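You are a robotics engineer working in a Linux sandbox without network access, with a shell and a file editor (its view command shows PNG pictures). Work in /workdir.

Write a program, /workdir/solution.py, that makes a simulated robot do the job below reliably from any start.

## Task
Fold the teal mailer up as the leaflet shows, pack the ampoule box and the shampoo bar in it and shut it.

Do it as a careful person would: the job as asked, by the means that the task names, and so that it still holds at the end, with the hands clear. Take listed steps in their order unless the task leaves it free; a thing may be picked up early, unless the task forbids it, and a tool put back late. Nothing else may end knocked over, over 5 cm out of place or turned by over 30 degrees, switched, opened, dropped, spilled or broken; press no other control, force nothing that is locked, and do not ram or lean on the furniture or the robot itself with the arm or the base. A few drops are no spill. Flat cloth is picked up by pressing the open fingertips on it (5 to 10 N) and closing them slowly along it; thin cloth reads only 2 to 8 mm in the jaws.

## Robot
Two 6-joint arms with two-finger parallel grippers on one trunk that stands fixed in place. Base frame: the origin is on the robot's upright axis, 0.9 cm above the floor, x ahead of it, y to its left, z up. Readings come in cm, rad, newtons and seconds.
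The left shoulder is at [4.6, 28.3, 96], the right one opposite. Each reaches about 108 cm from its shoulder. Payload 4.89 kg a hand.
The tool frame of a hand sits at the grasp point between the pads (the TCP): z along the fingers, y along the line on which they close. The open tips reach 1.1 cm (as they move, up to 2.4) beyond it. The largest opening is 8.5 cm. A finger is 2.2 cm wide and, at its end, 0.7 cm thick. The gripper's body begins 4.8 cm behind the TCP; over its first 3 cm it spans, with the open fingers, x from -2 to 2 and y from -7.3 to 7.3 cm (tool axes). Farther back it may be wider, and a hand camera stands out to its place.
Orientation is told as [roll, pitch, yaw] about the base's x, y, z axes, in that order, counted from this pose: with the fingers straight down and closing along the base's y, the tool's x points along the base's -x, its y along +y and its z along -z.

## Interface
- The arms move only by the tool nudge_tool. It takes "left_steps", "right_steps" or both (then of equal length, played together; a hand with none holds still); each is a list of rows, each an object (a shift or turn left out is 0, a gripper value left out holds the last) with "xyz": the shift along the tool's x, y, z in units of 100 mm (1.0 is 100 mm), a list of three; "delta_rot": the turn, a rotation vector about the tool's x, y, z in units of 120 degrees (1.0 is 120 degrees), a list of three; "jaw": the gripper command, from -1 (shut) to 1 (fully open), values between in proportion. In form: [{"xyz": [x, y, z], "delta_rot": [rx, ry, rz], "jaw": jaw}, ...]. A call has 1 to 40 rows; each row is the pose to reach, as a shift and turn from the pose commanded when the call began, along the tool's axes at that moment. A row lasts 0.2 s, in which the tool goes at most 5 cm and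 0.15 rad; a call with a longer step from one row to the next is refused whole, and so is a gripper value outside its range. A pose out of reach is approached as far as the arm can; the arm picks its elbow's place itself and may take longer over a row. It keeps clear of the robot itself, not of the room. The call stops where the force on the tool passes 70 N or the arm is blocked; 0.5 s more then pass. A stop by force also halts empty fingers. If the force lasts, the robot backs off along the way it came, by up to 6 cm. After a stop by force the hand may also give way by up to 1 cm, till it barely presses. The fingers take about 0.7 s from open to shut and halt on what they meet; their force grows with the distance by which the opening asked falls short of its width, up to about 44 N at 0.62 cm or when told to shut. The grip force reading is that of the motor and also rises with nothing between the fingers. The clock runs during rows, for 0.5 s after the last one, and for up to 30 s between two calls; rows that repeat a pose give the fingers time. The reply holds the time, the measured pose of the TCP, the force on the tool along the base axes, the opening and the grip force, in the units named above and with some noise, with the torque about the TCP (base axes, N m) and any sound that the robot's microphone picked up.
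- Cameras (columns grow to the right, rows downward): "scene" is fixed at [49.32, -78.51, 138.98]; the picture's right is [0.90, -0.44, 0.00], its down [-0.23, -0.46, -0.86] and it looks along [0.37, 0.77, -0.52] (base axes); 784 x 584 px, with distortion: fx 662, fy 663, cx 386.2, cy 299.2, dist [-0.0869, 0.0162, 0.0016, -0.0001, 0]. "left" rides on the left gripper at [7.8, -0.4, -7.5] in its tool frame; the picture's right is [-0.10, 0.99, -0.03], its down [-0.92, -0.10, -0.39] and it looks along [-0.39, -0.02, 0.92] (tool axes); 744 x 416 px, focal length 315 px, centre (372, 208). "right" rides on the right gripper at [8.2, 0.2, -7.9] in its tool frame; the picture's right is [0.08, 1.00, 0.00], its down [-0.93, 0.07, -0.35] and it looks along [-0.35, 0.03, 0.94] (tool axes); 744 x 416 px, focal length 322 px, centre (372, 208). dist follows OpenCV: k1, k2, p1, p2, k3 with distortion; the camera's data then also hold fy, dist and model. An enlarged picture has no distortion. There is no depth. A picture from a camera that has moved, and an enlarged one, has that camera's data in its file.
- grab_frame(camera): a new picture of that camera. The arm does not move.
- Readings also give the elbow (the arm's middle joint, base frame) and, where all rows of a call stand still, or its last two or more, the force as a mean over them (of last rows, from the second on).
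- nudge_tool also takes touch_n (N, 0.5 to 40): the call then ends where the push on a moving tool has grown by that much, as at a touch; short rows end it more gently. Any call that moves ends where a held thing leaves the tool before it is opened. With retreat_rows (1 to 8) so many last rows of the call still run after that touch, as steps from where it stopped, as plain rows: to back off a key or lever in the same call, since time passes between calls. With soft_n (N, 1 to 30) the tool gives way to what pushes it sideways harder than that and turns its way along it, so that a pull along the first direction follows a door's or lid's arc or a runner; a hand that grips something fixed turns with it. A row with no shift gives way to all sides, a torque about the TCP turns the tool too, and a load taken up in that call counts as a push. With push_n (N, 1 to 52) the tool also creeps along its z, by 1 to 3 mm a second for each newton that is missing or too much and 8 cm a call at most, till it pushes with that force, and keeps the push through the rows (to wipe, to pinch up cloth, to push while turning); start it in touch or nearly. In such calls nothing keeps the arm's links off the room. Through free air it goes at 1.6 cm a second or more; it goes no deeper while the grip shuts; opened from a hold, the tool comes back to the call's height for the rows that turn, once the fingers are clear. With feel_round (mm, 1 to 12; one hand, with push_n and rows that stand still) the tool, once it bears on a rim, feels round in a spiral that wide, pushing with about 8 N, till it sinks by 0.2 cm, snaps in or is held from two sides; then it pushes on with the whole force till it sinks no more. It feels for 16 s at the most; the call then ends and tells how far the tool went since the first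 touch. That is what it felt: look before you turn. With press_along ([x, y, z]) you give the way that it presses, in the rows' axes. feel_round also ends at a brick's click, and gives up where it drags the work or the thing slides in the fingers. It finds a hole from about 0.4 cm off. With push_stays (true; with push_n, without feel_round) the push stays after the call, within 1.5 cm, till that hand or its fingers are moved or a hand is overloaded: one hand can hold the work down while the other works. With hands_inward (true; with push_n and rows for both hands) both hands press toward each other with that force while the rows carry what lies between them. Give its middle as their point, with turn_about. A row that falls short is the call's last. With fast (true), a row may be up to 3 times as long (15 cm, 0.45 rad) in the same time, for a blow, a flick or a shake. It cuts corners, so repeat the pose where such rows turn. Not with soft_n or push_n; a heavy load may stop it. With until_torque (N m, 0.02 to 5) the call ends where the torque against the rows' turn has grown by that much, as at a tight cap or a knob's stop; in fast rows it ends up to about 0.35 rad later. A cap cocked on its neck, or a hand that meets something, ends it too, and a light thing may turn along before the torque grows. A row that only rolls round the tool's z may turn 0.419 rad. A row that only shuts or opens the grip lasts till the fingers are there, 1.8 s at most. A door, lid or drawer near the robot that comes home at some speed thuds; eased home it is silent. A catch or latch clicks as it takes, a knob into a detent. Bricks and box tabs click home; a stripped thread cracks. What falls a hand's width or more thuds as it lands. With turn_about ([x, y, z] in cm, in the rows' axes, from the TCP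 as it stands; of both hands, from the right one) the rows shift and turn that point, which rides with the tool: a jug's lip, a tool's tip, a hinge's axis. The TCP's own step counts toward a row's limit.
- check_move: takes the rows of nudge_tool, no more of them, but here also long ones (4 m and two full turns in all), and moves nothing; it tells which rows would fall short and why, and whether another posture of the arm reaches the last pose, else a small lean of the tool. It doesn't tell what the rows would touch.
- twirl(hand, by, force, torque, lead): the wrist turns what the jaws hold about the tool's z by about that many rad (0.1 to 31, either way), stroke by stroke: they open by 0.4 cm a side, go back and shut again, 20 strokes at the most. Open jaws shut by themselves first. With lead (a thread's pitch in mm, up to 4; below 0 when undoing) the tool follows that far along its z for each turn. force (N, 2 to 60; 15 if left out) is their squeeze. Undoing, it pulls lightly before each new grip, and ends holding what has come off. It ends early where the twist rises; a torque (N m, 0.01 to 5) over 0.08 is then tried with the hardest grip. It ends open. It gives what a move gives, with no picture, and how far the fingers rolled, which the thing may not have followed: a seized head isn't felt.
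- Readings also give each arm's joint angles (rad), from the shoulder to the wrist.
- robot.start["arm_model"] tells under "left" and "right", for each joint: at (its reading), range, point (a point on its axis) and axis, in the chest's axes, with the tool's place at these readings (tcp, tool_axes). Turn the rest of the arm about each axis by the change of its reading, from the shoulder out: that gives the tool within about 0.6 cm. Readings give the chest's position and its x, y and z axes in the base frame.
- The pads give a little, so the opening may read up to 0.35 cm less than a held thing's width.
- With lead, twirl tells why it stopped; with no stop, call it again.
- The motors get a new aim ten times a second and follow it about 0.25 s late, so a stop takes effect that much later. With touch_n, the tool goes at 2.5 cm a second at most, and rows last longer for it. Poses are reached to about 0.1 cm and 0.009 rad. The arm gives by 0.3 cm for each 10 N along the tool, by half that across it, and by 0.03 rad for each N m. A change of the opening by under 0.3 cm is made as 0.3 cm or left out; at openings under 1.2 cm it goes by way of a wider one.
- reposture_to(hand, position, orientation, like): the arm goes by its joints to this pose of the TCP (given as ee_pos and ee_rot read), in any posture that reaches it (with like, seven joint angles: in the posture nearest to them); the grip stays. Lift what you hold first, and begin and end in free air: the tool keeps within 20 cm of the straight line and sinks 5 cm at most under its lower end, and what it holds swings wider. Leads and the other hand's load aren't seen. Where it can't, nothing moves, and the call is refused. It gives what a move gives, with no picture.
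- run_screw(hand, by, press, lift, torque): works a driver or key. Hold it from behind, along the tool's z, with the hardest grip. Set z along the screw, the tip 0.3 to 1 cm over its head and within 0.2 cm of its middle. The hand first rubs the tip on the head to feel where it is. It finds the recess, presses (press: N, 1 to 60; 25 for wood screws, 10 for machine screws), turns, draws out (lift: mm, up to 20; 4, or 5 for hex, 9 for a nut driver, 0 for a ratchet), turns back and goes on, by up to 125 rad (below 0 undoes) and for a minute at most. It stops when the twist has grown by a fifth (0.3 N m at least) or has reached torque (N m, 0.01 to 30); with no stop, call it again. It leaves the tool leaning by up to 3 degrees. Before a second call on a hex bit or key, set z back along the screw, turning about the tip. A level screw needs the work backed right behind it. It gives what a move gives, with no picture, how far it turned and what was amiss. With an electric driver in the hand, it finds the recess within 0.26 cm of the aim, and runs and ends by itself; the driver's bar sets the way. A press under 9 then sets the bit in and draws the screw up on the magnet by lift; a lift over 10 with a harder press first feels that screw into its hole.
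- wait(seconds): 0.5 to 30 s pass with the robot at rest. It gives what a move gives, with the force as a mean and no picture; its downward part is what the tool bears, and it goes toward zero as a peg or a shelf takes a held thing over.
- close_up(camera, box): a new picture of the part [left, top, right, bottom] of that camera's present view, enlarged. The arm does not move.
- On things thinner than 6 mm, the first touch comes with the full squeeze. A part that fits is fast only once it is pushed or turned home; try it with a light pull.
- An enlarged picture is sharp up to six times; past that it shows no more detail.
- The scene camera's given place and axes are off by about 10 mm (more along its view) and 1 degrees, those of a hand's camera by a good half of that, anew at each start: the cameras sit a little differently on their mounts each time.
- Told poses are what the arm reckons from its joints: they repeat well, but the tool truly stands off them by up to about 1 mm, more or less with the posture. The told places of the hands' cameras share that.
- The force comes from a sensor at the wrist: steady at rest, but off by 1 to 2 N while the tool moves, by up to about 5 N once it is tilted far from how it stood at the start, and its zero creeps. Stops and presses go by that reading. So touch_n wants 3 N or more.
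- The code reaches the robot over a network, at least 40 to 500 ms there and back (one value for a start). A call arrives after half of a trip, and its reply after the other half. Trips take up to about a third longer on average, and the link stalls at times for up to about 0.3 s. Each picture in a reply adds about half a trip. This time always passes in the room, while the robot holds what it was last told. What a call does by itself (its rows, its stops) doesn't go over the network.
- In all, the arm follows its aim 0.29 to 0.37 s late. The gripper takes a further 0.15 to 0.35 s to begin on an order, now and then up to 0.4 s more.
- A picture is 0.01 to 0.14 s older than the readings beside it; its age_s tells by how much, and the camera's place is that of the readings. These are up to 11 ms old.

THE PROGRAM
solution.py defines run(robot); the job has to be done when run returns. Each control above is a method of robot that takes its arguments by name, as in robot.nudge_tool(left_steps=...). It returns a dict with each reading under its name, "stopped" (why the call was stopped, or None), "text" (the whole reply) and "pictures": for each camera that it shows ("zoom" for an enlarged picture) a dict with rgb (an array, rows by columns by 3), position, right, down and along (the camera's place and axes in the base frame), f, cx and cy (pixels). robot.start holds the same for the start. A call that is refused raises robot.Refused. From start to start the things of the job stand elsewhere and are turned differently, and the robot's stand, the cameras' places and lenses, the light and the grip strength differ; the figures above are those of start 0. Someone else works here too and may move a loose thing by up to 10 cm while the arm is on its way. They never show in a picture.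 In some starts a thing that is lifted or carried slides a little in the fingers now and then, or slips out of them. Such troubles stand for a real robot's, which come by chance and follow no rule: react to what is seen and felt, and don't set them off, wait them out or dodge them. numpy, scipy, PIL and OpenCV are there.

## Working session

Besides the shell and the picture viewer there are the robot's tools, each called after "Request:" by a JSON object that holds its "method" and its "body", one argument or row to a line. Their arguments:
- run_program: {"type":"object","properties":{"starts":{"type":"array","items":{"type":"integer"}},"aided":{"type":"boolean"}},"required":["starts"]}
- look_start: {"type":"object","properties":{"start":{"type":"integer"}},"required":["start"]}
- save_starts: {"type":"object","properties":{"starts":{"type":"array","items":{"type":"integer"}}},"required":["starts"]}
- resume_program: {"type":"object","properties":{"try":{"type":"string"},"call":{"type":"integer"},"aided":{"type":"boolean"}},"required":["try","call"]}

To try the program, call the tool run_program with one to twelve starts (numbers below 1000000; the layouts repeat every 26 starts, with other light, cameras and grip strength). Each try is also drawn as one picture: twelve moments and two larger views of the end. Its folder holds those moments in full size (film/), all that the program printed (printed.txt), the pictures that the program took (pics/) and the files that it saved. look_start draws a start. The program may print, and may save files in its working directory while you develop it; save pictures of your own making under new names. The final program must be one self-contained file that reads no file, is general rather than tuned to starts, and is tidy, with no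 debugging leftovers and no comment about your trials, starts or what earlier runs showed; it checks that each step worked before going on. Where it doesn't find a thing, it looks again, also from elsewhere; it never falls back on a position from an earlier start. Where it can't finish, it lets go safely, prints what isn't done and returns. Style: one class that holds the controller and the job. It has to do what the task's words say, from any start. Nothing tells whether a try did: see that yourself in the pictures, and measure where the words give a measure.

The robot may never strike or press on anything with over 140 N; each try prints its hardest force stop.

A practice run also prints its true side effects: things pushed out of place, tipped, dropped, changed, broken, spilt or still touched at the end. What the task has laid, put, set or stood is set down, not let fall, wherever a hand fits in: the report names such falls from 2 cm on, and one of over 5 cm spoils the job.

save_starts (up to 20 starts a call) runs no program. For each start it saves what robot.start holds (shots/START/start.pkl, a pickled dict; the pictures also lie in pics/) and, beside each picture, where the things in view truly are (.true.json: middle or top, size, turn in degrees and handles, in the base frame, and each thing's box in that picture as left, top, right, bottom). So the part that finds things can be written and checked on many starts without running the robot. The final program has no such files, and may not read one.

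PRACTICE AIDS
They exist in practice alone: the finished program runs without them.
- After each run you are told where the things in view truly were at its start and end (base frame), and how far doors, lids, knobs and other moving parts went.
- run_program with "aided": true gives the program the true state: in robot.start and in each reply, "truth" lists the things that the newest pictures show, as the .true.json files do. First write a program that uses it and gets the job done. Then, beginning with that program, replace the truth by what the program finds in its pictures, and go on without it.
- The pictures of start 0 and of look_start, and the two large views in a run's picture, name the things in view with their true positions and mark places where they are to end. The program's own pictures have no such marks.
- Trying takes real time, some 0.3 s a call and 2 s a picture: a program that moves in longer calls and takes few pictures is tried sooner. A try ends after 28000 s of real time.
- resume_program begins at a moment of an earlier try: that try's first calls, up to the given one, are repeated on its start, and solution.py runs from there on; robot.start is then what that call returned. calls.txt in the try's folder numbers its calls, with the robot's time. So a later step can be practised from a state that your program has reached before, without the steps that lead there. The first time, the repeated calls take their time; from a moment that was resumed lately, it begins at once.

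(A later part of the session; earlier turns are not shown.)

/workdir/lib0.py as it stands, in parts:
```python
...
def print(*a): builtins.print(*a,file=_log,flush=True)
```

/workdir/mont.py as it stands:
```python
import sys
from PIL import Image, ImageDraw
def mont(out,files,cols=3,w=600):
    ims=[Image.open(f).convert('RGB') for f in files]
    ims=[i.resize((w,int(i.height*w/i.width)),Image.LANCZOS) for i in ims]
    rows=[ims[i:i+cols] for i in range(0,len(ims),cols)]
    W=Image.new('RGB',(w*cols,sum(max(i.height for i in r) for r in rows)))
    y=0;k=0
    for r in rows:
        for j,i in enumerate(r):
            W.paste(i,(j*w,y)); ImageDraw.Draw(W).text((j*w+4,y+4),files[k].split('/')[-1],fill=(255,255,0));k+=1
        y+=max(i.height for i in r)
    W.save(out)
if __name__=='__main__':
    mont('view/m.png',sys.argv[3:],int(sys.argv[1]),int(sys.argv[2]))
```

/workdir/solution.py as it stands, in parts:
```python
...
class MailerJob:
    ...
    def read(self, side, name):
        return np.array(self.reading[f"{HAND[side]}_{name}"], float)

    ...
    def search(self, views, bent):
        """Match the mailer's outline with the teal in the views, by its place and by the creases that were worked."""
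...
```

View /workdir/view/ends074.png

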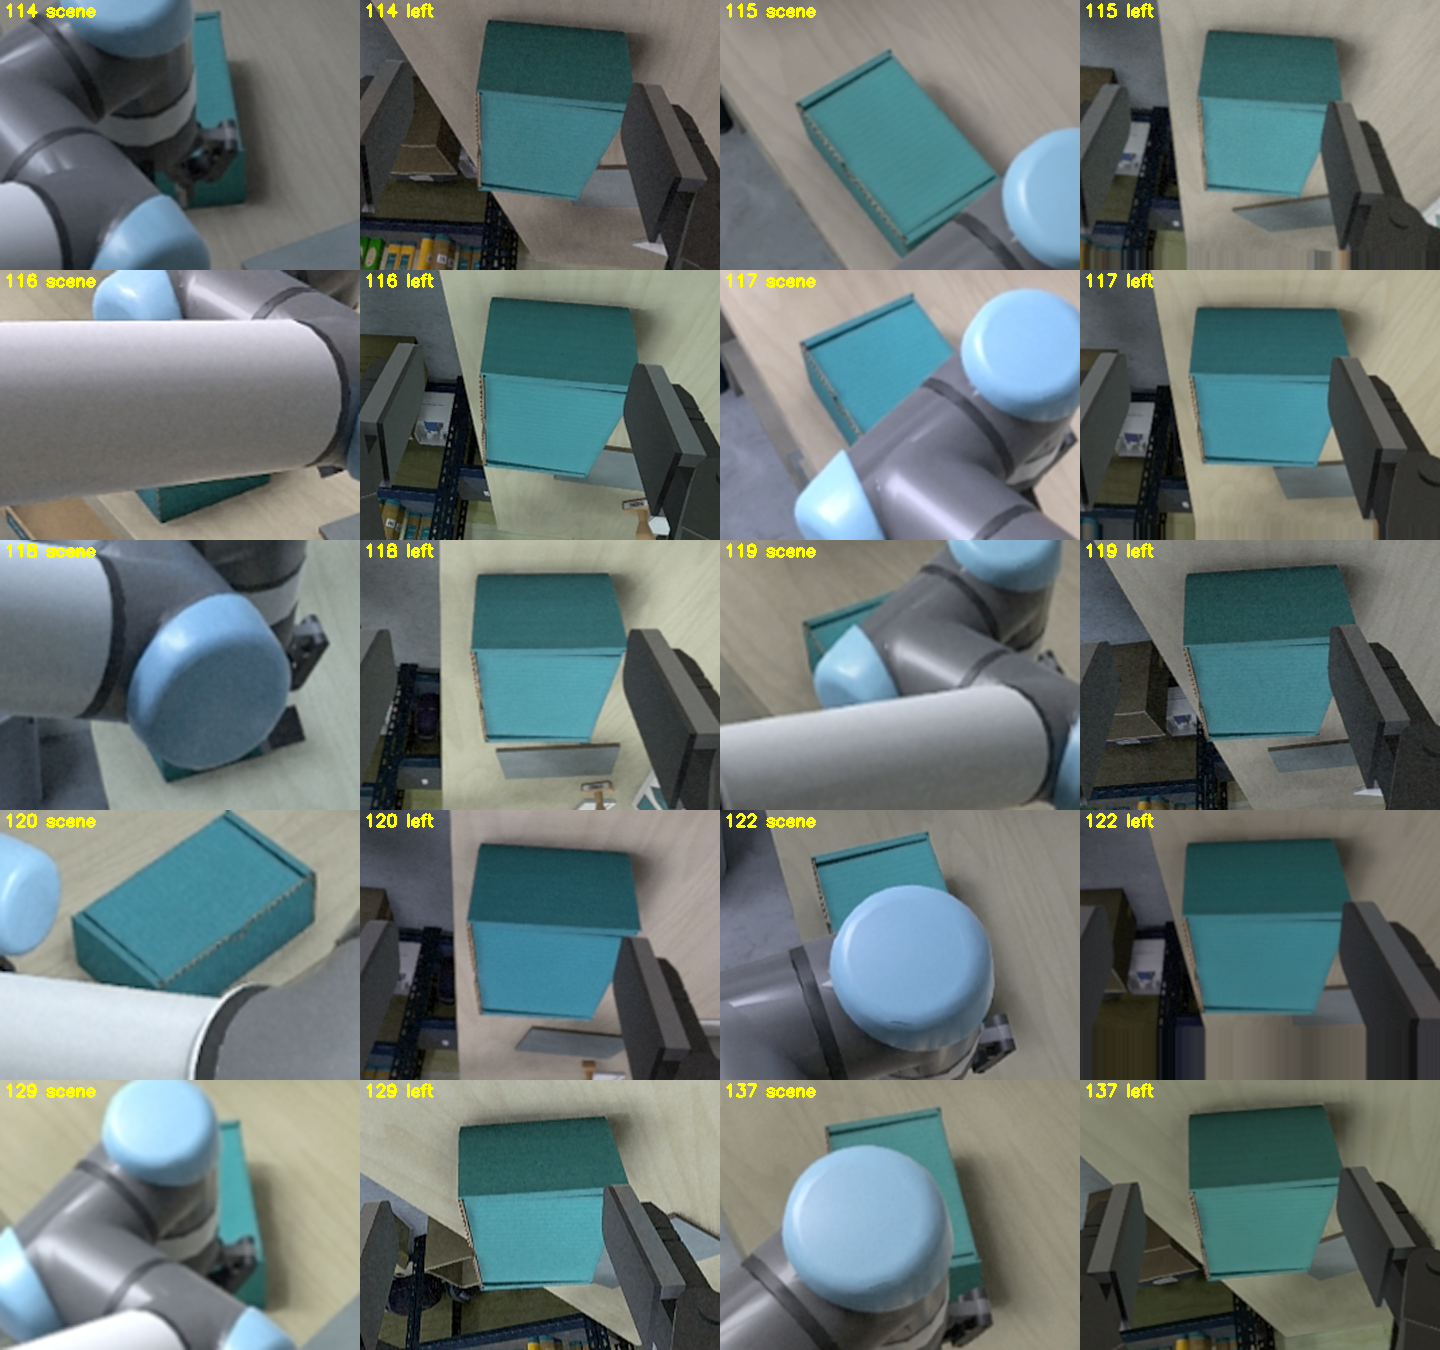

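```bash
cd /workdir && cmp solution.py old/final_v4.py && python3 - <<'E'
import ast,re,collections
s=open('solution.py').read(); t=ast.parse(s)
print('classes',[n.name for n in ast.walk(t) if isinstance(n,ast.ClassDef)])
print([l for l in s.split('\n') if re.match(r'(import|from) ',l)])
w=collections.Counter(re.findall(r'\w+',s))
print('unused',[n.name for n in ast.walk(t) if isinstance(n,ast.FunctionDef) and w[n.name]<2],[k for k in w if k.isupper() and len(k)>2 and w[k]<2])
print('comments',[l.strip(' #-') for l in s.split('\n') if '#' in l])
print('prints',[l.strip() for l in s.split('\n') if 'print(' in l])
print('suspect',[l.strip() for l in s.split('\n') if re.search(r'trial|debug|start \d|layout|earlier|TODO',l,re.I)])
print(ast.get_docstring(t))
E
for s in 120 129; do echo "== $s"; ls runs/074_start$s/pics/*zoom.png | xargs -n1 basename | tr '\n' ' '; echo; grep -v -E "nudge_tool$|grab_frame$|close_up$|wait$" runs/074_start$s/calls.txt | head -5; done
```

```text
classes ['MailerJob']
['import contextlib', 'import functools', 'import itertools', 'import re', 'from types import SimpleNamespace', 'import cv2', 'import numpy as np', 'from scipy.spatial import cKDTree', 'from scipy.spatial.transform import Rotation']
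unused ['__init__'] ['TCP', 'INTER_LINEAR']
comments ['geometry', 'the blank', 'the arms', 'pictures', 'readings', 'motion', 'ways through free air', "the mailer's state", 'looking', 'holding and moving the mailer', 'lifting flat panels', 'the front and back walls', 'the ears', 'the side walls', 'the lid', 'finding the goods', 'packing', 'the whole job']
prints ['def footprint(self):', 'self.prepare(side, [backed(first, 8), first, *path[::-4]], *self.rim_hold(-side), inside=self.footprint())', 'self.prepare(side, [before, *path[::4], release], *self.rim_hold(-side), inside=self.footprint())', 'self.prepare(side, [backed(path[0], 5), *path[::3]], *self.rim_hold(-side, -0.1), inside=self.footprint())', 'self.prepare(side, poses, *self.rim_hold(-side, -0.1), inside=self.footprint())', 'return self.arrange({grip.side: [path[0], path[-1]]}, self.footprint(), margin=margin, within=22)', 'if not self.arrange({-side: [self.rim_hold(-side)[0]]}, self.footprint(),', 'self.prepare(side, [above, backed(above, 8)], *self.rim_hold(-side), inside=self.footprint())', 'print(f"Trying to {what}: {trouble}")', 'print("Not done: " + "; ".join(what for what, *_ in steps))', 'print("The mailer is folded, packed and shut.")']
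suspect []
Fold a roll-end mailer, pack the ampoule box and the shampoo bar in it and shut it.

Lengths are in cm and angles in degrees. The mailer's own frame sits in the middle of its
bottom: X points to the back wall, Y to the left side wall and Z up. A side is +1 (left) or
-1 (right), and each hand works on the side of the same sign.
== 120
441_zoom.png 442_zoom.png 449_zoom.png 450_zoom.png 453_zoom.png 456_zoom.png 475_zoom.png 478_zoom.png 481_zoom.png 510_zoom.png 513_zoom.png 515_zoom.png 518_zoom.png 521_zoom.png 548_zoom.png 551_zoom.png 
== 129
516_zoom.png 517_zoom.png 522_zoom.png 525_zoom.png 557_zoom.png 560_zoom.png 562_zoom.png 566_zoom.png 569_zoom.png 595_zoom.png 598_zoom.png 601_zoom.png 629_zoom.png 632_zoom.png 
```

```bash
cd /workdir && ls runs/074_start120/pics/4{5,6,7,8}?_*.png | xargs -n1 basename | tr '\n' ' '; echo; ls runs/074_start129/pics/{58?,59?,60?}_*.png | xargs -n1 basename | tr '\n' ' '; echo
python3 - <<'E'
import glob
for s,lo,hi in ((120,456,476),(129,585,596)):
    pics=sorted(p.split('/')[-1] for p in glob.glob(f'runs/074_start{s}/pics/*.png') if not p.split('/')[-1].startswith('000'))
    it=iter(pics); cur=0; out=[]
    for l in open(f'runs/074_start{s}/calls.txt'):
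        w=l.split()
        if w[-1] in('grab_frame','close_up'):
            p=next(it); cur=int(p[:3]); tag=p[:-4]
        else: tag=w[-1][:1]+w[1]
        if lo<=cur<=hi: out.append(tag)
    print(s,*out)
E
```

```text
450_zoom.png 452_right.png 453_zoom.png 455_right.png 456_zoom.png 458_right.png 471_scene.png 472_left.png 473_right.png 474_scene.png 475_zoom.png 477_right.png 478_zoom.png 480_right.png 481_zoom.png 483_right.png 
591_scene.png 592_left.png 593_right.png 594_scene.png 595_zoom.png 597_right.png 598_zoom.png 600_right.png 601_zoom.png 604_left.png 
120 456_zoom n845.6 458_right n849.6 n850.9 w852.5 n854.2 w855.8 n857.2 w858.8 n861.2 n864.2 n865.8 w867.5 n869.8 471_scene 472_left 473_right 474_scene 475_zoom n876.8
129 591_scene 592_left 593_right 594_scene 595_zoom n1228.5ls: cannot access 'runs/074_start120/pics/46?_*.png': No such file or directory
ls: cannot access 'runs/074_start129/pics/58?_*.png': No such file or directory
```

```bash
cd /workdir && ls runs/074_start129/pics/57?_*.png | xargs -n1 basename; A=runs/074_start120/pics; B=runs/074_start129/pics; python3 mont.py 3 480 $A/453_zoom.png $A/458_right.png $A/478_zoom.png $B/566_zoom.png $(ls $B/57?_left.png | tail -1) $B/598_zoom.png
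```

```text
574_left.png
```

View /workdir/view/m.png

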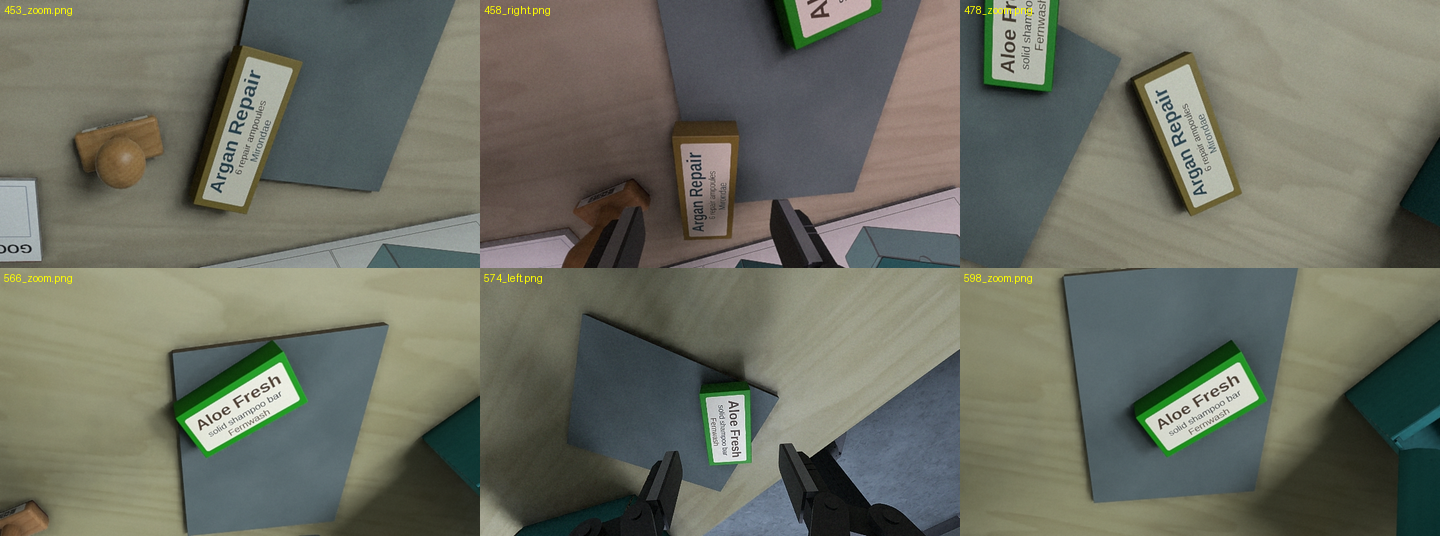

